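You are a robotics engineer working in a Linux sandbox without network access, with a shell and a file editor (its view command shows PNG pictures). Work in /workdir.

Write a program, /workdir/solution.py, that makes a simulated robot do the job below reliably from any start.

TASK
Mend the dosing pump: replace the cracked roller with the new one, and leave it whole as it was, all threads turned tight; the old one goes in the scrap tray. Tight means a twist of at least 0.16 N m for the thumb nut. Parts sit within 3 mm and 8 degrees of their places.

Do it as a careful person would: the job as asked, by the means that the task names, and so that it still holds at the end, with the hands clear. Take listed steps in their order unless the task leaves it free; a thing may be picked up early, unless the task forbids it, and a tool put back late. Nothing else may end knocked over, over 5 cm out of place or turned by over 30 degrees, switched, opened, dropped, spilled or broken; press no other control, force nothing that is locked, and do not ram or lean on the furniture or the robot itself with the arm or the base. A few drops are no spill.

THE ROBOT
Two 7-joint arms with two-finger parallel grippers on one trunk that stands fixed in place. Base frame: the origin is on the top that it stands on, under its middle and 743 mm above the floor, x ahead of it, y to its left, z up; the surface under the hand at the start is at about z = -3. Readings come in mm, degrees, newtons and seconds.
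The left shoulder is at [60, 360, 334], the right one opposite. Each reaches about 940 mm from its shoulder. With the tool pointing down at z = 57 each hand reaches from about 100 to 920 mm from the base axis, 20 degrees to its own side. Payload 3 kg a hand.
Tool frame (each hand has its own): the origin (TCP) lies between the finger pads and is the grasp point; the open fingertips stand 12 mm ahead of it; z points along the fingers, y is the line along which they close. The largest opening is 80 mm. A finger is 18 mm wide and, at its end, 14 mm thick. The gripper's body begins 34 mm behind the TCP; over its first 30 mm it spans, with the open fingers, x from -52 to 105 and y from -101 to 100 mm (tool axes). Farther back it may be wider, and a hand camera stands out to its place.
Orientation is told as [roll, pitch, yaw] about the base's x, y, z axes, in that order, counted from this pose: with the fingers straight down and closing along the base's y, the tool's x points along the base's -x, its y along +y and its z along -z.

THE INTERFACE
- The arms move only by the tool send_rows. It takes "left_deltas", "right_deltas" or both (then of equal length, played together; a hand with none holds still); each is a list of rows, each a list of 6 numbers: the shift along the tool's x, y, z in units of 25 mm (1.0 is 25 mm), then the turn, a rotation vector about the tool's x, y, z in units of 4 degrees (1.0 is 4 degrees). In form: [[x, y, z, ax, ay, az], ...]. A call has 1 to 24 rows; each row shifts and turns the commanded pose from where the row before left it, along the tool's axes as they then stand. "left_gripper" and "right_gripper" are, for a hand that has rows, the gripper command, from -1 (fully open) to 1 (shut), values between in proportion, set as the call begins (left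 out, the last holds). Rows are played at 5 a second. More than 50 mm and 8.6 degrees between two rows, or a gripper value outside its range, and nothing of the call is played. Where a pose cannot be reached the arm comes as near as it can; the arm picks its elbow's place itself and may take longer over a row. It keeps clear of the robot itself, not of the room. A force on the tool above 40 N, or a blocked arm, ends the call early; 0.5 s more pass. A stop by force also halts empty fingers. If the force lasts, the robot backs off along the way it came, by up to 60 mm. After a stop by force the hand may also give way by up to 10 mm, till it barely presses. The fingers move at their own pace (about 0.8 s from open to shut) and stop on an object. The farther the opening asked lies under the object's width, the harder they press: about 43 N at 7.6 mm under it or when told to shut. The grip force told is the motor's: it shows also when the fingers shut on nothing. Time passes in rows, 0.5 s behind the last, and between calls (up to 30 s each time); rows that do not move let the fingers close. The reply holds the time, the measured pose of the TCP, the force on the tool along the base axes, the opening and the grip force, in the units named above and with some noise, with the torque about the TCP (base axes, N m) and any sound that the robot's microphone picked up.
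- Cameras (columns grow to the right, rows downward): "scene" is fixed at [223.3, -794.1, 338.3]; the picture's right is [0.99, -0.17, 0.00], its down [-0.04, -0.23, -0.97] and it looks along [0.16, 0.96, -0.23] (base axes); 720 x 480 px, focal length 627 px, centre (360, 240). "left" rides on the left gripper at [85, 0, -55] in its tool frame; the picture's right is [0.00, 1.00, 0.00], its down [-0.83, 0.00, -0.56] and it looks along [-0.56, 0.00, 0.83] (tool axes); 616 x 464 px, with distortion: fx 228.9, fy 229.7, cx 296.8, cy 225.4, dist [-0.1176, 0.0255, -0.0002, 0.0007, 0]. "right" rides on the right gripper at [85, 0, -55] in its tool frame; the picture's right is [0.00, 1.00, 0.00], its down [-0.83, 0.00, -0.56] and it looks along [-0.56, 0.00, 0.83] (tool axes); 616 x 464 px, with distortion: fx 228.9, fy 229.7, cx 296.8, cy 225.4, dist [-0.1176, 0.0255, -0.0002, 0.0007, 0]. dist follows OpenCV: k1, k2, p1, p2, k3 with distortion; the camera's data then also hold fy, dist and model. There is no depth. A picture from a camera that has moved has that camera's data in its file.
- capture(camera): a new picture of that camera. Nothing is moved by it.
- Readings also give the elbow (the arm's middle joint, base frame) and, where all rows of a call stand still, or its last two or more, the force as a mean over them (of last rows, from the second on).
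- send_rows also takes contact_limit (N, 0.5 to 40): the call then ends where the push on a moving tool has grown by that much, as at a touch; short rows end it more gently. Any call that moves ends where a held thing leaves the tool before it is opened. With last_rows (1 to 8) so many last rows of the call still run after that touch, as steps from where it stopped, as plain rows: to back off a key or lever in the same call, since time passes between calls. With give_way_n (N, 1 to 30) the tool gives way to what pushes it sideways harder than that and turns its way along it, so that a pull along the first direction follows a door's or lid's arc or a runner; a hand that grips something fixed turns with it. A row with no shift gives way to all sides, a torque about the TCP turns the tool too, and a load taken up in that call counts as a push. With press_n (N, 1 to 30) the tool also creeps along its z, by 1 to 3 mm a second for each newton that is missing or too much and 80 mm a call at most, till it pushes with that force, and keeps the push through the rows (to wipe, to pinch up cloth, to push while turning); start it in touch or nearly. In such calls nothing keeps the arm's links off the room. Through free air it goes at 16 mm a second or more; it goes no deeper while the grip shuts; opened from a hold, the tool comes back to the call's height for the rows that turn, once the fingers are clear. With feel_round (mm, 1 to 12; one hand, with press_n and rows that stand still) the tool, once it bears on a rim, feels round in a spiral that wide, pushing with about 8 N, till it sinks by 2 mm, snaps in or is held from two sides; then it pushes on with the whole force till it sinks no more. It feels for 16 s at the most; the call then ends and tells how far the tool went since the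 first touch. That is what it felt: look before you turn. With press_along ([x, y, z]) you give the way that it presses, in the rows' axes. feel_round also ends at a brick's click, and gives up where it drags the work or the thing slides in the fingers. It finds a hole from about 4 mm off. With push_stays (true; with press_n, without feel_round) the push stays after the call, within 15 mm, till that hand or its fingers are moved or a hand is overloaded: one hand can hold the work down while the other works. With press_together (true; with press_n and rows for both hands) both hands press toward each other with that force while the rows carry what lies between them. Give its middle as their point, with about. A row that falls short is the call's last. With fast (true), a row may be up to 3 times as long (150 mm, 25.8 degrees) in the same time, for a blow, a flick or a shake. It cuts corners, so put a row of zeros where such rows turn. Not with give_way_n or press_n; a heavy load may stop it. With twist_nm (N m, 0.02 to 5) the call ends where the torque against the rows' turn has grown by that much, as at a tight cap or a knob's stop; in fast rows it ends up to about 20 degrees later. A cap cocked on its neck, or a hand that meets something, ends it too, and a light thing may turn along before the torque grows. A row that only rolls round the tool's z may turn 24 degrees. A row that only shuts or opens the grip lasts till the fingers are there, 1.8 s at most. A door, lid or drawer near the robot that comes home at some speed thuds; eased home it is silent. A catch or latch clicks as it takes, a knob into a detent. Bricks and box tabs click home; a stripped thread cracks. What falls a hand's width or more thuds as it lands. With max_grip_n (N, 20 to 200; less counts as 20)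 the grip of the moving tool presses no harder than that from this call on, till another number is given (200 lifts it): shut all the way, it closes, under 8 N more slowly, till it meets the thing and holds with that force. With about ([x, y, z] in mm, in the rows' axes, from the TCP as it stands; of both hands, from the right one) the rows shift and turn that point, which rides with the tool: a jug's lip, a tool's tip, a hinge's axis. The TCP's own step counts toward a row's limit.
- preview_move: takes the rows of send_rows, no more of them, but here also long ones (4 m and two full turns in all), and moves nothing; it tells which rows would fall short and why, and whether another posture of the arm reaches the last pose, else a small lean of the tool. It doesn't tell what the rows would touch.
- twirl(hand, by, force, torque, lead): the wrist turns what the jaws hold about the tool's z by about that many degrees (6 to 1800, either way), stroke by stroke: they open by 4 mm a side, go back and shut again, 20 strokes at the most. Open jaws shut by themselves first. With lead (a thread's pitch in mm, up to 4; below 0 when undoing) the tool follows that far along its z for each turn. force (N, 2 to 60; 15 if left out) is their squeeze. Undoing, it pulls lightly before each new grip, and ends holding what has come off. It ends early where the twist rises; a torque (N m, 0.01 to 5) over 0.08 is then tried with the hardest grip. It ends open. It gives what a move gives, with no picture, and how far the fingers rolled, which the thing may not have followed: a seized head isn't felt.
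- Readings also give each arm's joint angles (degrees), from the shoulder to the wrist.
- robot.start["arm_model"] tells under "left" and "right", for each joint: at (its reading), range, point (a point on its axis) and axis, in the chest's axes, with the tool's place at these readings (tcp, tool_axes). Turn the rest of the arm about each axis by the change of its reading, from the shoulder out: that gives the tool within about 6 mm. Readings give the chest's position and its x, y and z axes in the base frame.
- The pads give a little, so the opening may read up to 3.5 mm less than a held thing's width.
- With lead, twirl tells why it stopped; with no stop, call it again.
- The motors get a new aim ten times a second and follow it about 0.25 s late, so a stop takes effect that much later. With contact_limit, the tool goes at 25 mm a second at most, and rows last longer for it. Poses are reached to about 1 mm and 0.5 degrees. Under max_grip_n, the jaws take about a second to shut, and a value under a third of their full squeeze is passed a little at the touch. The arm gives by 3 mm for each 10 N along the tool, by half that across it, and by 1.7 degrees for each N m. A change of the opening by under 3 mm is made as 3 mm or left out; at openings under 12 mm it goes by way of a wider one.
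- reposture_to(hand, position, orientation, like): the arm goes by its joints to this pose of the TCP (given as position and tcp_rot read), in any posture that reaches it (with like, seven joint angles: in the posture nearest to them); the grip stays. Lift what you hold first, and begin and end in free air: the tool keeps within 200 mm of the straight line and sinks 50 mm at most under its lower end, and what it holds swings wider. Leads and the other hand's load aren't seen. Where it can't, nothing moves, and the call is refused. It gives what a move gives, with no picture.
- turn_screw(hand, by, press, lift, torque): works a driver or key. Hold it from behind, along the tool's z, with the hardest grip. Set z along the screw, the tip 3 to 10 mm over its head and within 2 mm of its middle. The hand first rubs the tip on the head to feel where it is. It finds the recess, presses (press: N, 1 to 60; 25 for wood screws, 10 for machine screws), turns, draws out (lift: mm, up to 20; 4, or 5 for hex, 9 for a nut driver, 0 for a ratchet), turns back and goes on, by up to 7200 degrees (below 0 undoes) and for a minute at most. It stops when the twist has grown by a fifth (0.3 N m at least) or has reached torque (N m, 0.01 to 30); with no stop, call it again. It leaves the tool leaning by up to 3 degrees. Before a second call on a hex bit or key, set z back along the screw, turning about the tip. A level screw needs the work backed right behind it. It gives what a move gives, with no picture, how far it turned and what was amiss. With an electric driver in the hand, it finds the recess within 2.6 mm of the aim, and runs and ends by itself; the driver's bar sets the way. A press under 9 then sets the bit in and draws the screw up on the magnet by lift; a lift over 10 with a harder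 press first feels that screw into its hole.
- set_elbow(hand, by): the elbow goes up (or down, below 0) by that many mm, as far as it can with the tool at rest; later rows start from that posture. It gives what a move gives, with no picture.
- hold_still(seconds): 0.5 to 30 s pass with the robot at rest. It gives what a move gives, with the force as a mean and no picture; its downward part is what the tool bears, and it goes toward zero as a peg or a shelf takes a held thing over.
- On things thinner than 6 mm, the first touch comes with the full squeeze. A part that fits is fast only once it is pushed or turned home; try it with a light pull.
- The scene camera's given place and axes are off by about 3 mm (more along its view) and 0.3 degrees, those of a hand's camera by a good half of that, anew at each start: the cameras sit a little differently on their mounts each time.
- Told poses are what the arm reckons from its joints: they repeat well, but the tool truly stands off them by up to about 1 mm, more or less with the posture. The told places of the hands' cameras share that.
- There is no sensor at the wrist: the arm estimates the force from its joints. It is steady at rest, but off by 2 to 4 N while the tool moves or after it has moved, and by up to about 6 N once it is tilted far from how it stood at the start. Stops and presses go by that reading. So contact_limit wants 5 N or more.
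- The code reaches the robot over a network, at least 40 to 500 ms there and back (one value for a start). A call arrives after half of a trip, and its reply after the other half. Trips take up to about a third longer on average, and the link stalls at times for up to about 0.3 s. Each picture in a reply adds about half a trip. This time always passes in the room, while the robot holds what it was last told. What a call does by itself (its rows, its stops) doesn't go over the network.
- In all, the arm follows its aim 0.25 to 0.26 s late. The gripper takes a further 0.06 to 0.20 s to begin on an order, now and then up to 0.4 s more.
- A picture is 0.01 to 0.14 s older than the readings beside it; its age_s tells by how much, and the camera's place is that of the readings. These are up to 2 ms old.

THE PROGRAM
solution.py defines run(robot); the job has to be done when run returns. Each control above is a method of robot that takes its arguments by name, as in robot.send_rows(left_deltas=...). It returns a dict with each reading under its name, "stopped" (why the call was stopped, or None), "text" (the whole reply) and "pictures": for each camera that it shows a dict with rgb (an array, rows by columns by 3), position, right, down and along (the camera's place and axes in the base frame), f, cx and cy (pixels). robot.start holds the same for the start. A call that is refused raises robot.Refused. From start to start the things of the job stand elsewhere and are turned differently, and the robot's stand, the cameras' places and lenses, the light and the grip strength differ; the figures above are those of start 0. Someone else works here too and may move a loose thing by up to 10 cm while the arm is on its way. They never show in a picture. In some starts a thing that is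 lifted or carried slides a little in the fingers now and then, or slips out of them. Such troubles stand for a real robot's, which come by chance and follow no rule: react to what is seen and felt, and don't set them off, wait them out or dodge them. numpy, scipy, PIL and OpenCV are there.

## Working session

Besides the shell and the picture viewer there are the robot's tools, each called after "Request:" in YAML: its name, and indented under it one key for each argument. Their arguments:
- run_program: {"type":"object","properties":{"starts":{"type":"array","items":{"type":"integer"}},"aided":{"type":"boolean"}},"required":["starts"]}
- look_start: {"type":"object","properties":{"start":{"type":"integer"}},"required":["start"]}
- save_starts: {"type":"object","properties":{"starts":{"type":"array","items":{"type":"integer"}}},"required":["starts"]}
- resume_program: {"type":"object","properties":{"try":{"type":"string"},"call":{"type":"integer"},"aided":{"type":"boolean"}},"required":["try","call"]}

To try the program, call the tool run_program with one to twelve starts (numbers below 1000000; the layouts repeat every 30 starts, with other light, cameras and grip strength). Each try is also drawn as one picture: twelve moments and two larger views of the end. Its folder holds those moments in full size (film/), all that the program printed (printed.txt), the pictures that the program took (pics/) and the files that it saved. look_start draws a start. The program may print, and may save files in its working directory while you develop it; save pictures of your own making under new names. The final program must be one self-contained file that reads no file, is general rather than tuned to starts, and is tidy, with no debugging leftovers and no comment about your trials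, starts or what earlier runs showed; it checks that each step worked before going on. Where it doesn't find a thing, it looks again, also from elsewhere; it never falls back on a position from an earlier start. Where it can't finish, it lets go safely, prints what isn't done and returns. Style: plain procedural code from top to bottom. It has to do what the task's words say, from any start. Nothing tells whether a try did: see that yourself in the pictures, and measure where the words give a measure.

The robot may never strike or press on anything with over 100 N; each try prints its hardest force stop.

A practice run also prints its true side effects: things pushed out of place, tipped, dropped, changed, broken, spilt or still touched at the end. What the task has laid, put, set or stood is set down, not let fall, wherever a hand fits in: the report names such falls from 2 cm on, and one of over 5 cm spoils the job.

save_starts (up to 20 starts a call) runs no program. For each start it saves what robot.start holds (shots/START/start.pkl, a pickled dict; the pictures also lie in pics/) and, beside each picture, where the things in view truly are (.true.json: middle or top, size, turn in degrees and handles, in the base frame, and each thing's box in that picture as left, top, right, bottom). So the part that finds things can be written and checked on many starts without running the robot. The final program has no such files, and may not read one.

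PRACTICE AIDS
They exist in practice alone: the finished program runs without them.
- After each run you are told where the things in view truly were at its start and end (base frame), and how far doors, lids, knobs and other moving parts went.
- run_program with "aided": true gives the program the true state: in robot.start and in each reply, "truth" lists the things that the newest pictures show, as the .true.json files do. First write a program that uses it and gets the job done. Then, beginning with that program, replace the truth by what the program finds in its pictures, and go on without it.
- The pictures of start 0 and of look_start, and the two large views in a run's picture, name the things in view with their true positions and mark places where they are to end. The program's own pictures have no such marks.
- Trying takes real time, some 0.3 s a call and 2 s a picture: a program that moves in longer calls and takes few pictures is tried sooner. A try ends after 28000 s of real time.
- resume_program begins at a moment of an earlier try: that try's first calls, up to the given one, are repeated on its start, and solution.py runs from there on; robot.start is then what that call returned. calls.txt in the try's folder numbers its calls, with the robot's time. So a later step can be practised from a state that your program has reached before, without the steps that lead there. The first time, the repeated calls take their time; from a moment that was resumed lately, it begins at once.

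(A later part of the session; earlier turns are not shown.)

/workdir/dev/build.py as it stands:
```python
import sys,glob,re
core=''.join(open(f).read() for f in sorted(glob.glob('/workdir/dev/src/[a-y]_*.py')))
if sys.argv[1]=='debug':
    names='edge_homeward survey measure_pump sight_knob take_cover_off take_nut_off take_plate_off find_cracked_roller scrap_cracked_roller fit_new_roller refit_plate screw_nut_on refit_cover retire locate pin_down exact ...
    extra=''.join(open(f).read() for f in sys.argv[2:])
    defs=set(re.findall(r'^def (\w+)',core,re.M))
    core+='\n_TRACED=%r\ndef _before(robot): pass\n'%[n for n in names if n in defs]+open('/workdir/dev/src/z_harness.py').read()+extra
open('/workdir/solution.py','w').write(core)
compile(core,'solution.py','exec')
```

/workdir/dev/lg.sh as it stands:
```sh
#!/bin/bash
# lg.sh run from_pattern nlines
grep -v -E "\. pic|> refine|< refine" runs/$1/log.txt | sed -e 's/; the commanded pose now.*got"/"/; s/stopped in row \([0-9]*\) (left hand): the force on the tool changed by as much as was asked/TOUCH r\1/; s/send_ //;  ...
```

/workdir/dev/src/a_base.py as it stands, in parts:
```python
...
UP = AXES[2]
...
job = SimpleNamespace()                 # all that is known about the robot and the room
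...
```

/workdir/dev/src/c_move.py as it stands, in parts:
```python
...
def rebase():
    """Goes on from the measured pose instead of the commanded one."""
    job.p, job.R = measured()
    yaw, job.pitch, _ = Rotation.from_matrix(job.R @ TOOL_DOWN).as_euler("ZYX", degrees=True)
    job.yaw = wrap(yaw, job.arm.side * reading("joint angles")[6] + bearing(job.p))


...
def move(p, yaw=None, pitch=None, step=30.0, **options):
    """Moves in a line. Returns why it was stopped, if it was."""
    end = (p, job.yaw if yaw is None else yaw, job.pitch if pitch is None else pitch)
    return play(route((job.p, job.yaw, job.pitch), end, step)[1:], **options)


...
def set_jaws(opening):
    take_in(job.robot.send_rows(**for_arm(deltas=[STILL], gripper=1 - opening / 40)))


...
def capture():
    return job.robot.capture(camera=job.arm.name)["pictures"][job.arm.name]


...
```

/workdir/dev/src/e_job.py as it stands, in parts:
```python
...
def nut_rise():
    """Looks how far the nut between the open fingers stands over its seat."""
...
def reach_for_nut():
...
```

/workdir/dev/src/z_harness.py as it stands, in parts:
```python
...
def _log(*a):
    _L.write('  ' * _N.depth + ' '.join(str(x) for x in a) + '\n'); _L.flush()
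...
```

```bash
cd /workdir/dev && ./lg.sh 048_start229 "take_nut_off" 90 1 260 | grep -E "twirl|nut_rise [0-9-]|TROUBLE" | head -26; echo; ./lg.sh 048_start227 "feed_on rotor" 32 1 220; echo;  ./lg.sh 048_start226 "fit_new_roller" 75 1 200 | grep -v "^>" | head -60
```

```text
. 72 175s L twirl 0 {'by': -1500.0, 'force': 30.0, 'torque': 1.0, 'lead': -1.25} [363.3, 14.3, 98.4] [-0.4, -0.2, 50.1]  F [1.0, 0.0, 0.0] w 45.1  ['fingers rolled: -770.0', 'strokes: 5'] 
< nut_rise 2.84 
. 78 255s L twirl 0 {'by': -1500.0, 'force': 30.0, 'torque': 1.0, 'lead': -1.25} [363.2, 14.1, 100.7] [0.2, 0.6, 49.8]  F [-0.0, 1.0, -1.0] w 44.7  ['fingers rolled: -910.0', 'strokes: 6'] 
< nut_rise 5.94 
. 81 320s L twirl 0 {'by': -1500.0, 'force': 30.0, 'torque': 1.0, 'lead': -1.25} [363.4, 14.5, 103.6] [0.3, 0.2, 50.0]  F [-1.0, 0.0, 1.0] w 45.2  ['fingers rolled: -730.0', 'strokes: 5'] 
< nut_rise 8.37 
. 87 387s L twirl 0 {'by': -1500.0, 'force': 30.0, 'torque': 1.0, 'lead': -1.25} [363.9, 15.1, 108.4] [0.0, -0.1, 49.4]  F [0.0, 0.0, -1.0] w 45.1  ['fingers rolled: -730.0', 'strokes: 5'] 
< nut_rise 8.38 
. 90 451s L twirl 0 {'by': -1500.0, 'force': 30.0, 'torque': 1.0, 'lead': -1.25} [364.3, 15.1, 107.3] [0.0, -0.2, 50.3]  F [-0.0, -1.0, -1.0] w 45.1  ['fingers rolled: -730.0', 'strokes: 5'] 
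< nut_rise 8.34 
. 93 515s L twirl 0 {'by': -1500.0, 'force': 30.0, 'torque': 1.0, 'lead': -1.25} [363.6, 14.4, 107.5] [0.0, -0.3, 49.8]  F [-1.0, 0.0, -0.0] w 45.2  ['fingers rolled: -730.0', 'strokes: 5'] 
< nut_rise 8.52 
. 96 580s L twirl 0 {'by': -1500.0, 'force': 30.0, 'torque': 1.0, 'lead': -1.25} [362.7, 13.6, 109.1] [-0.1, -0.3, 49.9]  F [0.0, -0.0, -0.0] w 45.1  ['fingers rolled: -730.0', 'strokes: 5'] 
< nut_rise 8.36 
. 102 647s L twirl 0 {'by': -1500.0, 'force': 30.0, 'torque': 1.0, 'lead': -1.25} [363.3, 14.2, 108.5] [0.0, 0.3, 49.6]  F [-1.0, 0.0, -2.0] w 45.1  ['fingers rolled: -730.0', 'strokes: 5'] 
< nut_rise 8.44 
. 105 711s L twirl 0 {'by': -1500.0, 'force': 30.0, 'torque': 1.0, 'lead': -1.25} [363.6, 14.4, 107.8] [0.0, -0.2, 49.3]  F [-1.0, -0.0, -1.0] w 45.1  ['fingers rolled: -730.0', 'strokes: 5'] 
< nut_rise 8.36 
!! TROUBLE the thumb nut doesn't come off
. 122 812s L twirl 0 {'by': -1500.0, 'force': 30.0, 'torque': 1.0, 'lead': -1.25} [364.7, 15.6, 108.8] [0.5, -0.2, 49.7]  F [-0.0, 0.0, -0.0] w 44.1  ['fingers rolled: -950.0', 'strokes: 6'] 
< nut_rise 8.53 
. 125 890s L twirl 0 {'by': -1500.0, 'force': 30.0, 'torque': 1.0, 'lead': -1.25} [364.6, 15.6, 108.1] [0.0, -0.8, 49.9]  F [-1.0, 1.0, -0.0] w 45.1  ['fingers rolled: -910.0', 'strokes: 6'] 
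< nut_rise 8.47 

> feed_on rotor plate -3 10 @260
. 255 508s R 1  [344.3, 114.2, 116.5] [-0.2, 0.1, 54.1]  F [-2.0, 1.0, -0.0] w 20.2   HOLD rotor plate err [0.3, 0.5, -0.2] tilt 0
. 256 509s R 1  [343.2, 114.0, 116.3] [0.1, 0.6, 53.6]  F [-2.0, 1.0, -0.0] w 20.2   HOLD rotor plate err [-0.0, 0.4, -0.4] tilt 0
. 257 510s R 1  [344.0, 114.2, 117.7] [-0.2, 0.1, 54.1]  F [-2.0, 0.0, 0.0] w 20.2   HOLD rotor plate err [0.1, 0.2, -0.0] tilt 0
. 258 510s R 1  [343.1, 114.8, 116.3] [0.1, 0.6, 54.1]  F [-2.0, 0.0, 0.0] w 19.8   HOLD rotor plate err [0.8, 0.9, 0.6] tilt 0
. 259 514s R 16 {'limit': 9.0} [343.4, 114.9, 93.9] [0.1, 0.6, 54.1]  F [-1.0, -0.0, -0.0] w 19.8  ["stopped in row 15 (right hand): the force on the tool changed by as much as was asked"] HOLD rotor plate err [0.4, 0.3,
. 260 516s R 4 {'limit': 11.0} [343.4, 114.8, 93.8] [0.1, 0.6, 54.1]  F [-1.0, 0.0, 0.0] w 19.8  ["stopped in row 4 (right hand): the force on the tool changed by as much as was asked"] HOLD rotor plate err [0.3, 0.4, 0.
< feed_on None EST rotor plate [343.6, 115.1, 82.1] err [0.5, 0.1, 0.1] truetilt 0
. 261 516s R 1 {'limit': 15.0} [343.2, 114.7, 96.4] [0.1, 0.6, 57.1]  F [-1.0, 1.0, -1.0] w 19.8   HOLD rotor plate err [-0.0, 0.4, -0.3] tilt 0
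. 262 518s R 6 {'limit': 9.0} [343.4, 115.2, 94.2] [0.1, 0.6, 57.0]  F [-1.0, 2.0, -0.0] w 19.8  ["stopped in row 5 (right hand): the force on the tool changed by as much as was asked"] HOLD rotor plate err [0.5, 0.3, 0.
. 263 519s R 5 {'limit': 11.0} [343.5, 115.3, 94.2] [0.1, 0.6, 57.0]  F [-1.0, 1.0, -0.0] w 19.8  ["stopped in row 4 (right hand): the force on the tool changed by as much as was asked"] HOLD rotor plate err [0.6, 0.3, 0
. 264 520s R 1 {'limit': 15.0} [343.4, 115.1, 97.1] [-0.2, 0.2, 51.1]  F [-1.0, 0.0, -0.0] w 19.8   HOLD rotor plate err [0.6, 0.3, 3.4] tilt 0
. 265 522s R 6 {'limit': 9.0} [343.4, 114.9, 97.0] [-0.1, 0.2, 51.1]  F [-1.0, 0.0, 0.0] w 19.8  ["stopped in row 4 (right hand): the force on the tool changed by as much as was asked"] HOLD rotor plate err [0.5, 0.4, 3.
. 266 523s R 6 {'limit': 11.0} [343.5, 115.2, 96.9] [-0.1, 0.2, 51.1]  F [-1.0, 0.0, 1.0] w 19.8  ["stopped in row 4 (right hand): the force on the tool changed by as much as was asked"] HOLD rotor plate err [0.8, 0.3, 3
. 267 524s R 2 {'limit': 15.0} [343.4, 114.9, 98.7] [0.1, 0.6, 59.6]  F [-2.0, -1.0, -1.0] w 19.8   HOLD rotor plate err [0.7, 0.2, 3.0] tilt 1
. 268 526s R 7 {'limit': 9.0} [343.2, 114.8, 96.7] [0.1, 0.6, 59.5]  F [-2.0, -1.0, -1.0] w 19.8  ["stopped in row 4 (right hand): the force on the tool changed by as much as was asked"] HOLD rotor plate err [0.5, 0.0, 3
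. 269 527s R 6 {'limit': 11.0} [343.2, 114.6, 96.6] [0.1, 0.6, 59.5]  F [-1.0, -0.0, -1.0] w 19.8  ["stopped in row 4 (right hand): the force on the tool changed by as much as was asked"] HOLD rotor plate err [0.3, 0.1, 
. 270 528s R 2 {'limit': 15.0} [343.7, 114.7, 98.9] [-0.1, 0.3, 48.1]  F [-1.0, -0.0, -1.0] w 19.8   HOLD rotor plate err [0.7, 0.6, 2.2] tilt 0
. 271 530s R 7 {'limit': 9.0} [343.7, 115.0, 95.8] [-0.1, 0.3, 48.2]  F [-1.0, -1.0, 0.0] w 19.8  ["stopped in row 5 (right hand): the force on the tool changed by as much as was asked"] HOLD rotor plate err [0.9, 0.4, 3
. 272 531s R 5 {'limit': 11.0} [343.7, 115.0, 95.7] [-0.1, 0.3, 48.2]  F [-2.0, -0.0, 1.0] w 19.8  ["stopped in row 4 (right hand): the force on the tool changed by as much as was asked"] HOLD rotor plate err [0.9, 0.4, 
> push_home rotor plate 15 
. 273 534s R 10 {'n': 15.0} [343.7, 115.1, 95.6] [-0.2, 0.2, 47.9]  F [-4.0, -5.0, 14.0] w 19.8   HOLD rotor plate err [1.0, 0.3, 2.9] tilt 1
!! TROUBLE the rotor plate doesn't go onto its seat
!! TROUBLE the rotor plate doesn't go onto its seat
> draw_back @279
. 274 536s R 10  [343.1, 114.6, 118.6] [0.1, 0.6, 48.3]  F [-1.0, 1.0, -0.0] w 19.8   HOLD rotor plate err [0.8, 0.9, 2.9] tilt 1
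> lay_aside @280
> set_down [[230.7, 7.6, 16.5],54.20,0.00] 
. 275 539s R 8  [231.1, 7.9, 125.9] [0.2, 0.0, 54.0]  F [-1.0, 0.0, -1.0] w 19.8   HOLD rotor plate err [0.2, 0.2, 2.2] tilt 0
. 276 540s R 5  [230.7, 7.4, 31.7] [0.2, 0.0, 54.0]  F [-1.0, 0.0, -1.0] w 19.8   HOLD rotor plate err [0.4, -0.5, 2.0] tilt 0
. 277 543s R 13 {'limit': 6.0} [231.6, 7.8, 18.9] [0.2, 0.0, 54.0]  F [-2.0, 0.0, -0.0] w 19.8  ["stopped in row 9 (right hand): the force on the tool changed by as much as was asked"] HOLD rotor plate err [0.4, 0.6, 2.2
. 278 544s R 7 {'limit': 8.0} [231.7, 8.0, 18.9] [0.2, 0.0, 54.0]  F [-1.0, -0.0, -0.0] w 19.8  ["stopped in row 3 (right hand): the force on the tool changed by as much as was asked"] HOLD rotor plate err [0.6, 0.6, 2.2

. 171 409s L 7  [326.3, -296.3, 351.7] [-0.5, -0.2, 0.2]  F [2.0, 0.0, -1.0] w 32.2   
. 172 414s L 24  [490.2, 343.6, 352.0] [0.1, 0.1, 0.1]  F [1.0, 0.0, 0.0] w 32.2   
. 173 416s L 4  [501.7, 451.4, 352.4] [0.0, 0.2, 0.2]  F [-1.0, -1.0, 2.0] w 32.2   
. 174 417s L 6  [499.5, 448.2, 559.8] [0.2, -0.1, -0.4]  F [2.0, -0.0, -1.0] w 32.2   
. 175 419s R 6  [499.5, -449.4, 349.6] [0.0, 0.0, 0.0]  F [0.0, -0.0, -1.0] w 80.1   
. 176 422s R 9  [400.2, -200.0, 349.9] [-0.1, 19.8, 0.0]  F [0.0, -1.0, -2.0] w 80.1   
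. 177 422s R 1  [400.2, -200.0, 345.3] [0.0, 19.9, 0.0]  F [-0.0, 0.0, -0.0] w 80.1   
. 179 426s R 13  [299.4, 208.9, 344.7] [-0.3, 0.1, -0.2]  F [1.0, -1.0, -1.0] w 80.1   
. 180 428s R 8  [298.5, 207.8, 86.4] [-0.2, 0.1, -0.1]  F [0.0, -0.0, -1.0] w 80.1   
. 182 429s R 1  [299.2, 208.1, 98.6] [-0.1, 0.1, -0.1]  F [0.0, -0.0, -2.0] w 80.1   
. 183 430s R 4  [299.5, 77.8, 98.6] [0.1, 0.0, -0.1]  F [-1.0, 0.0, -1.0] w 80.1   
. 185 431s R 2  [298.3, 143.4, 98.6] [-0.3, 0.1, -0.1]  F [2.0, -2.0, -0.0] w 80.1   
. 186 432s R 1  [299.3, 142.9, 86.7] [-0.1, 0.1, -0.1]  F [0.0, -1.0, 0.0] w 80.1   
< exact_pose [[216.5, 144.1, 11.0],R(t0.0 y0.0),[0.9, 0.9, 0.9]] 
< pin_down True EST new roller [216.5, 144.1, 10.9] err [2.5, 0.1, 0.9] truetilt 0
. 188 434s R 1 {'gripper': 0.19} [299.2, 142.8, 86.7] [-0.1, 0.1, -0.1]  F [0.0, -0.0, 0.0] w 32.0   
< choose_grip [[[216.5, 144.1, 22.9],0.00,0],18.22,32.22] 
. 189 437s R 3  [217.3, 143.6, 86.8] [-0.1, 0.0, -0.1]  F [2.0, -2.0, -1.0] w 32.0   
. 190 438s R 1  [216.8, 143.7, 64.9] [-0.1, 0.1, -0.1]  F [1.0, -1.0, 0.0] w 32.0   
. 191 438s R 1  [216.9, 143.8, 56.6] [-0.1, 0.1, -0.1]  F [1.0, 0.0, -0.0] w 32.0   
. 192 439s R 1  [216.9, 143.7, 56.7] [-0.1, 0.1, -0.1]  F [1.0, 0.0, -0.0] w 32.0   
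. 193 440s R 1  [216.1, 144.8, 56.7] [0.2, -0.3, 0.3]  F [1.0, 0.0, -0.0] w 32.0   
. 194 441s R 1  [216.9, 143.6, 57.1] [-0.1, 0.2, -0.2]  F [2.0, 2.0, -1.0] w 32.0   
< still_there True 
. 196 444s R 12 {'limit': 7.0} [216.7, 143.6, 23.4] [-0.1, 0.1, -0.1]  F [1.0, 1.0, -0.0] w 32.0   
. 197 444s R 1  [216.8, 143.6, 23.6] [-0.1, 0.1, -0.1]  F [1.0, 1.0, -0.0] w 32.0   
. 198 445s R 1  [216.9, 143.5, 22.3] [-0.1, 0.1, -0.1]  F [2.0, 1.0, -1.0] w 32.0   
. 199 446s R 1  [215.9, 144.7, 23.6] [-0.1, 0.1, -0.1]  F [2.0, 0.0, -2.0] w 32.0   
. 200 447s R 1  [216.7, 144.7, 22.5] [0.4, 0.0, 0.4]  F [2.0, 0.0, -2.0] w 32.0   
. 201 448s R 1 {'gripper': 1.0} [216.7, 144.6, 22.4] [0.4, 0.0, 0.4]  F [1.0, 0.0, -2.0] w 0.0   
. 202 449s R 1 {'gripper': 0.19} [216.6, 144.7, 22.5] [0.3, -0.5, 0.4]  F [1.0, -0.0, -2.0] w 32.0   
!! TROUBLE the fingers have missed the new roller
!! TROUBLE the fingers have missed the new roller
!! TROUBLE the fingers have missed the new roller
. 203 452s R 10  [216.4, 144.2, 52.9] [-0.1, -0.4, 0.3]  F [0.0, -0.0, -2.0] w 32.0   
. 204 454s R 9  [218.1, 144.2, 351.3] [-0.1, -0.4, 0.4]  F [1.0, 0.0, -1.0] w 32.0   
. 205 456s R 7  [329.3, -31.2, 348.8] [0.2, 0.1, -0.1]  F [0.0, 1.0, -1.0] w 32.0   
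. 206 457s R repos 0  [329.8, -30.0, 350.0] [0.0, 0.0, -0.1]  F [1.0, 1.0, -0.0] w 32.0   
. 207 461s R 16  [501.4, -450.0, 349.9] [0.1, 0.1, -0.1]  F [0.0, 2.0, -2.0] w 32.0   
. 208 463s R 6  [500.7, -449.1, 559.9] [0.0, 0.0, -0.1]  F [0.0, -0.0, -1.0] w 32.0   
. 209 465s L 6  [499.3, 448.2, 350.5] [0.2, -0.1, -0.3]  F [1.0, 1.0, 1.0] w 32.2   
. 210 465s L 1  [499.3, 450.4, 350.4] [0.2, -0.1, 0.2]  F [0.0, -1.0, 1.0] w 32.2   
. 211 467s L 6  [499.0, 449.9, 560.2] [0.1, -0.1, 0.1]  F [0.0, 1.0, -0.0] w 32.2   
. 212 469s R 6  [501.3, -449.6, 350.1] [0.1, 0.1, 0.4]  F [2.0, 1.0, 0.0] w 32.0   
. 213 474s R 24  [312.2, 183.6, 350.5] [-0.3, -0.1, -0.2]  F [2.0, 1.0, -1.0] w 32.0   
. 214 475s R 1  [305.1, 209.7, 349.5] [-0.3, 0.0, -0.2]  F [0.0, -1.0, -1.0] w 32.0   
. 215 477s R 8  [301.1, 209.8, 86.7] [0.3, -0.1, -0.2]  F [1.0, 0.0, -1.0] w 32.0   
. 217 479s R 4  [300.9, 79.5, 86.3] [0.4, -0.1, -0.2]  F [1.0, 1.0, -1.0] w 32.0   
. 219 480s R 2  [301.1, 145.6, 86.1] [0.1, -0.1, -0.2]  F [2.0, -0.0, -0.0] w 32.0   
< exact_pose [[204.3, 150.9, 1.6],R(t90.0 y56.5),[0.0, 0.0, 0.0]] 
< pin_down False EST new roller [216.5, 144.1, 10.9] err [37.5, 81.1, 0.9] truetilt 0
. 221 484s R 5  [301.8, 142.5, 227.9] [0.4, -0.1, -0.2]  F [1.0, 1.0, -2.0] w 32.0   
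. 222 485s R 4  [274.7, 210.0, 226.9] [-0.2, 22.1, 0.5]  F [1.0, 0.0, -1.0] w 32.0   
. 224 486s R 4  [274.8, 79.4, 226.9] [0.1, 22.0, 0.5]  F [1.0, 0.0, -2.0] w 32.0   
. 226 488s R 2  [274.3, 144.7, 226.4] [-0.4, 22.1, 0.2]  F [-1.0, -2.0, -1.0] w 32.0   
< sightings [[180.9, 62.1, 7.9],[267.6, 65.5, 4.9],[355.8, 59.4, 7.0]] 
. 228 491s R 4  [265.9, 127.2, 227.6] [0.0, 0.2, 0.1]  F [1.0, 1.0, -2.0] w 32.0   
. 229 492s R 5  [265.9, 127.2, 83.5] [-0.1, 0.3, 0.1]  F [1.0, 1.0, 0.0] w 32.0   
```

```bash
cd /workdir/dev && ./lg.sh 048_start229 "take_nut_off" 60 2 230 | grep -E "twirl|nut_rise [0-9-]|TROUBLE|HOLD" | head -12; ./lg.sh 048_start229 "^. 81 " 12 1 200; grep -n "note_seat.*EST" ../runs/048_start229/log.txt; for f in ../runs/03[68]_*/log.txt ../runs/04[0-8]_*/log.txt; do grep -c "'by': -1500" $f; done | sort -n | uniq -c; cat resume.py
```

```text
. 122 812s L twirl 0 {'by': -1500.0, 'force': 30.0, 'torque': 1.0, 'lead': -1.25} [364.7, 15.6, 108.8] [0.5, -0.2, 49.7]  F [-0.0, 0.0, -0.0] w 44.1  ['fingers rolled: -950.0', 'strokes: 6'] 
< nut_rise 8.53 
. 125 890s L twirl 0 {'by': -1500.0, 'force': 30.0, 'torque': 1.0, 'lead': -1.25} [364.6, 15.6, 108.1] [0.0, -0.8, 49.9]  F [-1.0, 1.0, -0.0] w 45.1  ['fingers rolled: -910.0', 'strokes: 6'] 
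< nut_rise 8.47 
. 131 957s L twirl 0 {'by': -1500.0, 'force': 30.0, 'torque': 1.0, 'lead': -1.25} [364.2, 15.2, 107.5] [0.0, -0.6, 49.6]  F [-1.0, -0.0, -2.0] w 45.1  ['fingers rolled: -730.0', 'strokes: 5'] 
< nut_rise 8.04 
. 134 1005s L twirl 0 {'by': -1500.0, 'force': 30.0, 'torque': 1.0, 'lead': -1.25} [363.5, 13.6, 110.7] [-0.1, -0.3, 49.9]  F [-1.0, 0.0, -1.0] w 29.1  ['fingers rolled: -550.0', 'strokes: 4', 'stopped: it has come off its thread 
. 136 1008s L 6  [363.2, 14.0, 123.4] [-0.1, -0.3, 49.9]  F [-1.0, -0.0, -2.0] w 29.0   HOLD thumb nut err [-0.5, -0.6, 1.9] tilt 0
. 137 1010s L 4  [363.2, 14.2, 143.0] [-0.1, -0.3, 49.9]  F [-2.0, -0.0, -1.0] w 29.0   HOLD thumb nut err [-1.1, -0.1, 1.5] tilt 0
. 138 1013s L 8  [234.0, 25.8, 142.9] [-0.1, 0.2, 0.4]  F [-0.0, 0.0, -2.0] w 29.0   HOLD thumb nut err [-1.1, -0.8, 1.4] tilt 1
. 139 1015s L 6  [233.9, 26.4, 22.2] [-0.1, 0.0, 0.4]  F [-2.0, -0.0, -1.0] w 29.0   HOLD thumb nut err [-1.1, -0.4, 1.7] tilt 0
. 140 1018s L 13 {'limit': 6.0} [233.4, 25.4, 8.0] [0.0, 0.0, 0.4]  F [-1.0, 0.0, -1.0] w 29.0  ["TOUCH r10"] HOLD thumb nut err [-0.6, -0.4, 1.5] tilt 0
. 81 320s L twirl 0 {'by': -1500.0, 'force': 30.0, 'torque': 1.0, 'lead': -1.25} [363.4, 14.5, 103.6] [0.3, 0.2, 50.0]  F [-1.0, 0.0, 1.0] w 45.2  ['fingers rolled: -730.0', 'strokes: 5'] 
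> nut_rise 
< nut_rise 8.37 
. 83 322s L 2  [363.0, 14.4, 103.3] [-0.2, -0.1, 40.2]  F [-1.0, 1.0, -0.0] w 45.2   
. 84 323s L 1  [364.4, 14.0, 103.2] [0.3, 0.2, 39.8]  F [-1.0, 1.0, -0.0] w 45.2   
. 85 324s L 1  [362.8, 14.3, 104.2] [-0.2, -0.1, 40.3]  F [-1.0, 0.0, -0.0] w 45.2   
. 86 325s L 1  [364.2, 15.0, 104.3] [-0.1, 0.0, 39.8]  F [-1.0, 1.0, -1.0] w 45.2   
. 87 387s L twirl 0 {'by': -1500.0, 'force': 30.0, 'torque': 1.0, 'lead': -1.25} [363.9, 15.1, 108.4] [0.0, -0.1, 49.4]  F [0.0, 0.0, -1.0] w 45.1  ['fingers rolled: -730.0', 'strokes: 5'] 
> nut_rise 
< nut_rise 8.38 
. 89 389s L 2  [363.9, 14.4, 104.3] [0.0, 0.0, 40.1]  F [-2.0, -0.0, -1.0] w 45.1   
. 90 451s L twirl 0 {'by': -1500.0, 'force': 30.0, 'torque': 1.0, 'lead': -1.25} [364.3, 15.1, 107.3] [0.0, -0.2, 50.3]  F [-0.0, -1.0, -1.0] w 45.1  ['fingers rolled: -730.0', 'strokes: 5'] 
49:  < note_seat None EST cover [363.4, 14.5, 115.7] err [0.4, 0.5, -0.3] truetilt 0
92:  < note_seat None EST thumb nut [363.6, 14.4, 89.0] err [0.6, 0.4, 0.0] truetilt 0
243:  < note_seat None EST rotor plate [363.9, 14.2, 75.9] err [0.7, 0.7, -0.1] truetilt 0
277:  < note_seat None EST cracked roller [345.4, 12.1, 57.3] err [0.4, 0.1, 0.3] truetilt 0
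      6 2
     43 3
     10 4
      2 5
      1 13
# resume.py run call bodyfile : builds a debug solution that restores the job state and runs the body
import sys,pickle,base64,zlib,subprocess
run,call,body=sys.argv[1],int(sys.argv[2]),sys.argv[3]
snap=[s for s in pickle.load(open(f'/workdir/dev/runs/{run}/snap.pkl','rb')) if s[0]==call][-1]
code='''
import base64, zlib
def _resumed(robot):
    job.__dict__.update(_pk.loads(zlib.decompress(base64.b64decode(%r))))
    job.robot = robot; job.reply = robot.hold_still(seconds=0.5)
'''%base64.b64encode(zlib.compress(snap[2])).decode()+''.join('    '+l for l in open(body))
open('/tmp/extra.py','w').write(code)
subprocess.run(['python','/workdir/dev/build.py','debug','/tmp/extra.py'],check=True); print(snap[:2])
```

```bash
cd /workdir/dev && grep -n "take_nut_off" ../runs/048_start229/log.txt; cat > /tmp/b1.py <<'E'
rebase()
reach_for_nut()
_log('rise', nut_rise())
set_jaws(0)
_log('stop', move(job.p + 8 * UP, step=1, contact_limit=10))
job.robot.capture(camera=job.arm.name); _log(_T['thumb nut'])
_log('stop', move(job.p + 3 * UP, job.yaw + 30, step=0.3, contact_limit=10))
job.robot.capture(camera=job.arm.name); _log(_T['thumb nut'])
E
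python resume.py 048_start229 $(grep "take_nut_off" ../runs/048_start229/log.txt | tail -1 | sed 's/.*@//') /tmp/b1.py
```

```text
79:> take_nut_off @55
181:> take_nut_off @111
(111, 'take_nut_off')
```

Request:
resume_program:
  try: "048_start229"
  call: 111
  aided: true

```text
start 229: the program ran to its end; ended at 747 s after 20 calls; force stops 0; side effects: dp nut is still touched; picture: runs/049_start229/film.png
truly, at the start (base frame, mm): new roller middle [287.0, 298.0, 3.0], turned 80.0 degrees; pump roller middle [375.0, -1.0, 57.0], turned -83.0 degrees; pump roller middle [371.0, 31.0, 57.0], turned -83.0 degrees; rotor plate middle [359.0, 13.0, 76.0], turned -83.0 degrees; thumb nut middle [363.0, 14.0, 89.0], turned -83.0 degrees; pump cover middle [363.0, 14.0, 82.0], turned -83.0 degrees; cracked roller middle [345.0, 12.0, 57.0], turned -83.0 degrees; scrap top [396.0, -264.0, -4.0], turned -86.0 degrees; leaflet middle [613.0, -20.0, 128.0], turned -72.0 degrees; scrap tray middle [396.0, -264.0, 6.0], turned -86.0 degrees
truly, at the end (base frame, mm): new roller middle [287.0, 298.0, 3.0], turned 80.0 degrees; pump roller middle [375.0, -1.0, 57.0], turned -83.0 degrees; pump roller middle [371.0, 31.0, 57.0], turned -83.0 degrees; rotor plate middle [359.0, 13.0, 76.0], turned -83.0 degrees; thumb nut middle [363.0, 15.0, 108.0], turned -164.0 degrees; pump cover middle [443.0, 242.0, 32.0], turned -113.0 degrees; cracked roller middle [345.0, 12.0, 57.0], turned -83.0 degrees; scrap top [396.0, -264.0, -4.0], turned -86.0 degrees; leaflet middle [613.0, -20.0, 128.0], turned -72.0 degrees; scrap tray middle [396.0, -264.0, 6.0], turned -86.0 degrees
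clock 746.6 cpu 1
```

```bash
cd /workdir/dev && cut -c1-230 ../runs/049_start229/log.txt | grep -v refine
```

```text
. 1 722s L hold_ 0 {'seconds': 0.5} [329.5, 29.9, 350.1] [-0.1, 0.1, 0.3]  F [1.0, -0.0, -1.0] w 45.1 T-0.04  
. 2 723s L send_ 1 {'gripper': -0.05} [330.1, 29.7, 350.4] [-0.1, 0.1, -0.2]  F [1.0, -0.0, -1.0] w 42.1   
. 3 724s L send_ 1  [330.1, 29.7, 350.3] [-0.1, 0.1, -0.2]  F [1.0, -0.0, -1.0] w 42.1   
. 4 726s L send_ 2  [364.6, 14.3, 349.4] [0.0, 0.2, -0.2]  F [-0.0, -0.0, -0.0] w 42.1   
. 5 728s L send_ 7  [363.7, 14.7, 125.3] [0.0, -0.1, -0.2]  F [-2.0, 0.0, -0.0] w 42.1   
. 6 729s L send_ 1  [364.2, 14.3, 120.4] [-0.1, -0.2, -0.3]  F [-1.0, 1.0, 1.0] w 42.1   
. 7 730s L send_ 1  [363.4, 14.9, 119.0] [-0.1, -0.1, -0.2]  F [-1.0, 1.0, 1.0] w 42.1   
. 8 731s L send_ 1  [364.7, 14.3, 120.2] [0.5, 0.2, 0.3]  F [-1.0, -1.0, 1.0] w 42.1   
. 9 732s L send_ 1  [363.1, 14.0, 119.9] [0.0, -0.1, -0.2]  F [-0.0, 0.0, 1.0] w 42.1   
. 10 734s L send_ 7 {'limit': 7.0} [362.8, 14.2, 104.2] [-0.1, -0.1, -0.2]  F [-0.0, 1.0, -0.0] w 42.1   
. 11 735s L send_ 1  [362.8, 14.2, 104.3] [-0.1, -0.2, -0.2]  F [-0.0, 1.0, -0.0] w 42.1   
. 12 736s L send_ 1  [364.1, 14.7, 103.1] [0.1, 0.4, 0.3]  F [-1.0, 1.0, -1.0] w 42.1   
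. 13 738s L send_ 1  [363.7, 13.9, 104.3] [-0.1, -0.2, -0.2]  F [-1.0, 2.0, -1.0] w 42.1   
. 14 738s L send_ 1  [363.2, 14.2, 104.1] [-0.1, -0.2, -0.2]  F [0.0, 1.0, -2.0] w 42.1   
> nut_rise @14
  . pic 1 call 15
< nut_rise 8.38 
rise 8.38269491247432
. 16 741s L send_ 1 {'gripper': 1.0} [363.2, 14.4, 104.0] [0.0, -0.1, -0.2]  F [-0.0, 2.0, -1.0] w 28.6   
. 17 743s L send_ 8 {'limit': 10.0} [363.1, 14.2, 111.4] [-0.1, -0.1, -0.2]  F [-1.0, 1.0, -2.0] w 28.6   
stop 
. pic 2 call 18
{'name': 'thumb nut', 'centre': [364.0, 14.0, 105.0], 'size': [30.0, 30.0, 15.0], 'yaw': 166.0, 'tilt': 0, 'foot_top_z': [97.0, 112.0]}
. 19 747s L send_ 10 {'limit': 10.0} [363.1, 15.0, 114.2] [0.0, -0.1, 29.8]  F [-2.0, 0.0, -2.0] w 28.6   
stop 
. pic 3 call 20
{'name': 'thumb nut', 'centre': [363.0, 15.0, 108.0], 'size': [30.0, 30.0, 15.0], 'yaw': -164.0, 'tilt': 0, 'foot_top_z': [100.0, 115.0]}
```

```bash
cd /workdir/dev && ls && cat build.py && wc -l src/*.py && cat src/e_job.py
```

```text
build.py
ed.py
final_v1.py
fit0.py
geo.py
hs.py
ins.py
lay.py
lg.sh
lib0.py
lib1.py
m.png
mont.py
off.py
pd.py
pl.py
pl2.py
resume.py
runs
sd.py
sg.py
shots
show.py
slides.py
src
src_bak1
src_bak2
src_bak3
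src_bak4
src_bak5
src_bak6
src_bak7
stress.py
stress2.py
stress3.py
sumr.py
sv.py
t1.py
t10.py
t11.py
t12.py
t13.py
t14.py
t15.py
t16.py
t17.py
t18.py
t19.py
t2.py
t20.py
t21.py
t3.py
t4.py
t5.py
t6.py
t7.py
t8.py
t9.py
import sys,glob,re
core=''.join(open(f).read() for f in sorted(glob.glob('/workdir/dev/src/[a-y]_*.py')))
if sys.argv[1]=='debug':
    names='edge_homeward survey measure_pump sight_knob take_cover_off take_nut_off take_plate_off find_cracked_roller scrap_cracked_roller fit_new_roller refit_plate screw_nut_on refit_cover retire locate pin_down exact_pose sightings choose_grip still_there pick_up seen_in_hand has_slid twist_on_nut touch lay_aside set_down bring_over_seat feed_on push_home straighten_arm check_seated nut_rise sight_on_axis note_seat look_at_tray find_tray refine draw_back'.split()
    extra=''.join(open(f).read() for f in sys.argv[2:])
    defs=set(re.findall(r'^def (\w+)',core,re.M))
    core+='\n_TRACED=%r\ndef _before(robot): pass\n'%[n for n in names if n in defs]+open('/workdir/dev/src/z_harness.py').read()+extra
open('/workdir/solution.py','w').write(core)
compile(core,'solution.py','exec')
  270 src/a_base.py
  366 src/b_see.py
  333 src/c_move.py
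  315 src/d_hand.py
  405 src/e_job.py
   89 src/z_harness.py
 1778 total
# ---------------------------------------------------------------- the steps of the job

def survey():
    """Finds the pump, the leaflet, the scrap tray and, roughly, the new roller."""
    views = []
    for wider in (False, True):
        views += look_over_table(wider)
        map_table(views)
        if find_pump(views) and find_tray(views):
            job.table = job.cover.p[2] - job.cover.seat_height
            find_leaflet()
            job.new.p = next(iter(sightings(job.new, views)), None)
            job.main = max(job.arms, key=lambda arm: min(reach(arm, job.pump), reach(arm, job.tray.p) + 90))
            return
    raise Trouble("the pump or the scrap tray is nowhere to be seen")


def sight_knob():
    """Finds the knob and, from pictures with the hand turned differently, how far the camera is off its mount."""
    cover = job.cover
    views = [look_from(cover.p + 130 * UP, 0, 0)]
    for yaw in (-160 * job.arm.side, 0):
        travel(cover.p + 42 * UP, yaw, 0)
        views.append(look())
    job.arm.camera_error = np.zeros(3)
    rows, values = [0.1 * np.eye(5)[2:]], [np.zeros(3)]
    for view in views:
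        ray = line_of_sight(cover, view, cover.p, AXES, 12)
        if ray is None:
            raise Trouble("the cover's knob isn't in the picture")
        across = AXES - np.outer(ray, ray)
        rows.append(across @ np.c_[AXES[:, :2], -view["tool"]])
        values.append(across @ (eye_of(view) - cover.p))
    rough = np.linalg.lstsq(np.vstack(rows), np.concatenate(values), rcond=None)[0]

    def likes(u):
        job.arm.camera_error = u[2:]
        return [likeness(cover, view, cover.p + u[:2] @ AXES[:2], AXES) for view in views]

    best = rough + climb(lambda u: sum(likes(rough + u)), 5)
    if min(likes(best)) < 0.75 * SURE["dark"] or norm(job.arm.camera_error) > 9:
        job.arm.camera_error = np.zeros(3)
        raise Trouble("the cover's knob can't be made out")
    job.pump = at_height(cover.p[:2] + best[:2], 0)
    note_seat(cover, job.pump, 0, 0)


def touch(point):
    """Feels with the fingertips for the height of a surface that is thought to be at that point."""
    p = point + FINGERTIP * UP
    travel(p + 20 * UP, 0, 0)
    settle(p + 15 * UP, 0, 0)
    if not feel_down(p[2] - 15, p[2] + 3) or abs(job.p[2] - p[2]) > 13:
        raise Trouble("the fingers don't find a surface where it was seen")
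    z = job.p[2] - FINGERTIP
    move_freely(job.p + 10 * UP)
    return z


def measure_pump():
    """Finds the heights of the cover and of the table by touch."""
    cover, opening = job.cover, 54
    set_jaws(opening)
    top = touch(cover.p + (COVER_TOP - cover.seat_height) * UP)
    job.table = top - COVER_TOP
    hand, blocks = hand_points(opening), obstacles()
    bare = [at_height(place, job.table) for place in free_places(job.nut)
            if gap(placed(hand, (at_height(place, job.table + FINGERTIP), 0, 0)), blocks) > 15]
    if not bare:
        raise Trouble("there is no room to feel for the table")
    table = touch(bare[0])
    job.table, job.scale = table, (top - table) / COVER_TOP
    cover.p = at_height(cover.p, height(cover.seat_height))


def note_seat(part, place, yaw, grip_yaw):
    part.seat, part.seat_yaw = at_height(place, height(part.seat_height)), yaw
    part.p, part.R, part.fitted = part.seat, turned(yaw), True
    part.seat_grip_yaw = part.grip_yaw = grip_yaw


def take_off(part):
    """Takes a part off the pump and lays it on the table."""
    if job.held is None:
        if not part.fitted:
            locate(part)
            if support_at(part.p) == job.table:
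                return
        fetch(part)
    lay_aside()


def take_cover_off():
    take_off(job.cover)


def sight_on_axis(part, views, turns=()):
    """The pose of a part that sits on the pump's axis, if the pictures show it there."""
    start = at_height(job.pump, height(part.seat_height))
    R = max((turned(yaw) for yaw in (range(0, 120, 10) if part is job.plate else [0])),
            key=lambda R: sum(likeness(part, view, start, R) for view in views))
    p, R, likes = refine(part, views, triangulate(part, views, start, R, 6), R, AXES, turns)
    if np.median(likes) < 0.8 * SURE[part.colour] or norm((p - start)[:2]) > 2.5:
        raise Trouble(f"the {part.name} isn't to be seen on the pump")
    return p, R


def twirl(**options):
    job.reply = job.robot.twirl(hand=job.arm.name, **options)
    rebase()
    return job.reply["stopped"] or ""


def nut_rise():
    """Looks how far the nut between the open fingers stands over its seat."""
    view, nut = look(), job.nut
    guess = max((nut.seat + rise * UP for rise in range(-2, 13)), key=lambda p: likeness(nut, view, p, AXES))
    p, _, likes = refine(nut, [view], guess, AXES, [UP, view["tool"][:, 1]])
    if likes[0] < 0.75 * SURE["yellow"] or norm((p - nut.seat)[:2]) > 2.5:
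        nut.fitted = False
        raise Trouble("the thumb nut has left the stud")
    nut.p = at_height(nut.seat, p[2])
    return proud_by(nut)


def reach_for_nut():
    pose = seat_grip(job.nut)
    if norm(job.p - pose[0]) < 8:
        return settle(pose[0], np.clip(job.yaw, *job.arm.yaws), 0)
    set_jaws(opening_for(job.nut))
    travel(*backed_off(pose, 22))
    settle(*backed_off(pose, 16))
    go_round(job.nut, pose)


def unscrew_nut():
    """Turns the nut off the stud and ends holding it."""
    nut = job.nut
    for _ in range(9):
        reach_for_nut()
        if "come off" in twirl(by=-1500, force=30, torque=1.0, lead=-THREAD_PITCH):
            nut.p = at_height(measured()[0], job.p[2] - FINGERTIP - nut.tip * job.scale)
            note_hold(nut)
            return lift_clear()
        nut_rise()
    raise Trouble("the thumb nut doesn't come off")


def take_nut_off():
    nut = job.nut
    if nut.seat is None:
        p, _ = sight_on_axis(nut, look_closely(at_height(job.pump, height(nut.seat_height))))
        job.pump = at_height((job.pump + p) / 2, 0)
        note_seat(nut, job.pump, 0, 0)
    if nut.fitted:
        unscrew_nut()
    take_off(nut)


def take_plate_off():
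    plate = job.plate
    if plate.seat is None:
        p, R = sight_on_axis(plate, look_closely(at_height(job.pump, height(plate.seat_height))), [UP])
        yaw = heading(R[:, 0])
        note_seat(plate, p, yaw, wrap(yaw, -45 * job.arm.side, 120))
        job.pins = [at_height(p + PIN_CIRCLE * job.scale * toward(yaw + turn), height(job.old.seat_height))
                    for turn in (0, 120, 240)]
    take_off(plate)


def find_cracked_roller():
    """The cracked roller is the discoloured one."""
    views = look_closely(at_height(job.pump, height(job.old.seat_height)))
    face = job.scale * disc(7, 11, 11)[0][None]
    stains = [np.mean([np.median(sample(view, "warmth", pin + face) - 0.3 * sample(view, "light", pin + face))
                       for view in views]) for pin in job.pins]
    if max(stains) - np.median(stains) < 0.15:
        raise Trouble("the cracked roller can't be told from the others")
    pin = job.pins[np.argmax(stains)]
    yaw = wrap(heading(job.pump - pin), -60 * job.arm.side, 180)
    note_seat(job.old, pin, 0, yaw)
    job.new.seat, job.new.seat_grip_yaw = job.old.seat, yaw


def look_at_tray():
    """Finds the tray again from close by, as it may have been moved."""
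    for _ in range(4):
        last = job.tray.p
        yaw, pitch = stance(last)
        if not find_tray([look_from(at_height(last, height(190)) - (45 - 3 * pitch) * toward(yaw), yaw, pitch)]):
            find_tray(look_over_table())
        elif norm(job.tray.p - last) < 15:
            return
    raise Trouble("the scrap tray is nowhere to be seen")


def in_tray(part):
    inside = np.abs(turned(job.tray.yaw).T @ (part.p - job.tray.p))[:2] < job.tray.half - 4
    return inside.all() and afloat(part, part.p, part.R) < 11


def lower_into_tray():
    hand, blocks = hand_points(opening_for(job.old)), obstacles()
    yaws = sorted(in_yaw_range(0, 30), key=abs)
    for pitch, yaw in itertools.product((0, 15, -15, 28, -28, 40), yaws):
        pose = resting_pose(job.tray.p, height(4), yaw, pitch)
        if slack(pose) > 0 and gap(placed(hand, pose), blocks) > 5 and reachable((pose[0] + 15 * UP, yaw, pitch), pose):
            return set_down(pose)
    raise Trouble("the hand can't get into the scrap tray")


def scrap_cracked_roller():
    old = job.old
    for _ in range(4):
        if job.held is None and not old.fitted:
            locate(old)
            look_at_tray()
            if in_tray(old):
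                return
        if job.held is None:
            fetch(old)
        look_at_tray()
        lower_into_tray()
    raise Trouble("the cracked roller isn't in the scrap tray")


def proud_by(part):
    """How far the part in the hand still stands over its seat."""
    return part.p[2] - part.seat[2]


def lower_to(part, proud):
    """Lowers the held part till it stands that far over its seat, or touches."""
    z = job.p[2] - proud_by(part) + proud
    feel_down(z, max(z, job.p[2] - proud_by(part)), 9)


def feed_on(part, proud, enough):
    """Lowers the held part toward its seat. Where it lands on an edge above enough, it tries round about."""
    start, yaw, pitch = job.p, job.yaw, job.pitch
    for radius, way in [(0, 0), *itertools.product((1.2, 2.5), (180, 60, 300, 0, 120, 240))]:
        settle(start + radius * toward(way), yaw, pitch)
        lower_to(part, proud)
        if proud_by(part) < enough:
            return
        move_freely(at_height(job.p, start[2]), step=4)
    raise Trouble(f"the {part.name} doesn't find the way onto its seat")


def push_home(part, newtons):
    press(newtons, rows=10)
    if proud_by(part) > 3:
        raise Trouble(f"the {part.name} doesn't go onto its seat")
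    let_go()
    check_seated(part)


def check_seated(part):
    """Looks whether the part that was let go sits at its place."""
    part.p, part.R = part.seat, turned(part.seat_yaw)
    views = look_closely(part.seat)
    p, _, likes = refine(part, views, triangulate(part, views, part.p, part.R, 5), part.R, AXES)
    if norm(p - part.seat) > 3 or np.median(likes) < 0.7 * SURE[part.colour]:
        raise Trouble(f"the {part.name} doesn't sit at its place")
    part.fitted = True


def fit_new_roller():
    """On its pin, the roller's foot is tilted inward so that it passes the tube instead of landing on it."""
    new = job.new
    bring_over_seat(new, PIN_TOP)
    yaw, pitch = job.yaw, job.pitch
    feed_on(new, 11, 18)
    inward = np.sign(toward(yaw) @ (job.pump - new.seat))
    move(*pose_for(new.p, yaw, pitch - 5 * inward), contact_limit=15)
    lower_to(new, 2.5)
    press(12)
    move(*pose_for(new.p, yaw, pitch - inward), contact_limit=15)
    push_home(new, 12)


def refit_plate():
    plate = job.plate
    bring_over_seat(plate, STUD_TOP)
    yaw = job.yaw
    feed_on(plate, -3, 10)
    for turn in (3, -3, 6, -6):
        if proud_by(plate) > 2.5:
            move(job.p + 2 * UP, yaw + turn, contact_limit=15)
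            lower_to(plate, -3)
    push_home(plate, 15)


def twist_on_nut():
    """Turns the nut on with the hardest grip. The twist that it stands is what the reading drops by on letting go."""
    reach_for_nut()
    set_jaws(0)
    move(job.p, job.yaw - 6)
    move(job.p, job.yaw - 6)
    take_in(job.robot.hold_still(seconds=0.5))
    loaded = reading("ft_torque")[2]
    set_jaws(opening_for(job.nut))
    return loaded - reading("ft_torque")[2]


def screw_nut_on():
    nut = job.nut
    if not nut.fitted:
        bring_over_seat(nut, STUD_TOP)
        if arm_twist() > 85:
            straighten_arm()
            bring_over_seat(nut, STUD_TOP)
        if not feel_down(job.p[2] - 15, job.p[2] - 6, 8):
            raise Trouble("the thumb nut doesn't meet the stud")
        job.held, nut.fitted = None, True
    for calls in range(8):
        if reading("width") > nut.width * job.scale + 5:
            reach_for_nut()
        stopped = twirl(by=1800, force=15, torque=NUT_TORQUE, lead=THREAD_PITCH)
        rise = nut_rise()
        if "torque asked" in stopped and rise < 2 and any(twist_on_nut() > 0.2 for _ in range(4)):
            return check_seated(nut)
        if calls > 0 and rise > 7.5:
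            nut.fitted = False
            raise Trouble("the thumb nut doesn't take the thread")
    raise Trouble("the thumb nut doesn't come tight")


def refit_cover():
    cover = job.cover
    bring_over_seat(cover, RING_TOP)
    feed_on(cover, -2, 4.5)
    press(30, rows=12)
    if "snap" not in job.reply["text"] and proud_by(cover) > 0.7:
        raise Trouble("the cover doesn't snap home")
    let_go()
    check_seated(cover)


def draw_back():
    """Frees the hand after a step has gone wrong."""
    rebase()
    if not job.held and reading("gripper_force") > 3:
        set_jaws(reading("width") + SPARE)
    with contextlib.suppress(OutOfReach):
        if move(job.p + 30 * UP, step=3) and job.held:
            job.held.fitted = over_seat(job.held)
            let_go()
            move(job.p + 30 * UP, step=3)
    if job.held:
        lay_aside()


def carry_out(step):
    """Tries a step till it works. Tells whether it did."""
    for _ in range(8):
        try:
            if job.tangled:
                draw_back()
                job.tangled = False
                straighten_arm()
            use_arm(job.main)
            step()
            return True
        except (Trouble, job.robot.Refused) as trouble:
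            print(f"Trying again: {trouble}.")
            job.tangled = True
    return False


def retire():
    """Sets down what the hand may still hold, and takes the hand away from the work."""
    with contextlib.suppress(Trouble, job.robot.Refused):
        draw_back()
    with contextlib.suppress(Trouble, job.robot.Refused):
        if job.held:
            feel_down(job.table, job.table)
            let_go()
    with contextlib.suppress(Trouble, job.robot.Refused):
        move(at_height(job.p, max(job.p[2], job.table + 240)))


def run(robot):
    left, right = make_arm("left", 1), make_arm("right", -1)
    job.__dict__.update(robot=robot, reply=robot.start, arms=[left, right], main=left, arm=right,
                        held=None, tangled=False, failed_grips=[],
                        scale=1.0, table=0.0, pump=None, pins=[], leaflet=[], tray=None)
    make_parts()
    rebase()
    steps = [("finding the things on the table", survey),
             ("measuring the pump", measure_pump),
             ("finding the pump's axis", sight_knob),
             ("taking the cover off", take_cover_off),
             ("taking the thumb nut off", take_nut_off),
             ("taking the rotor plate off", take_plate_off),
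             ("finding the cracked roller", find_cracked_roller),
             ("putting the cracked roller in the scrap tray", scrap_cracked_roller),
             ("fitting the new roller", fit_new_roller),
             ("putting the rotor plate back", refit_plate),
             ("screwing the thumb nut tight", screw_nut_on),
             ("putting the cover back", refit_cover)]
    while steps and carry_out(steps[0][1]):
        steps.pop(0)
    retire()
    print("Not done: " + ", ".join(task for task, _ in steps) + "." if steps else "The pump is mended.")
```

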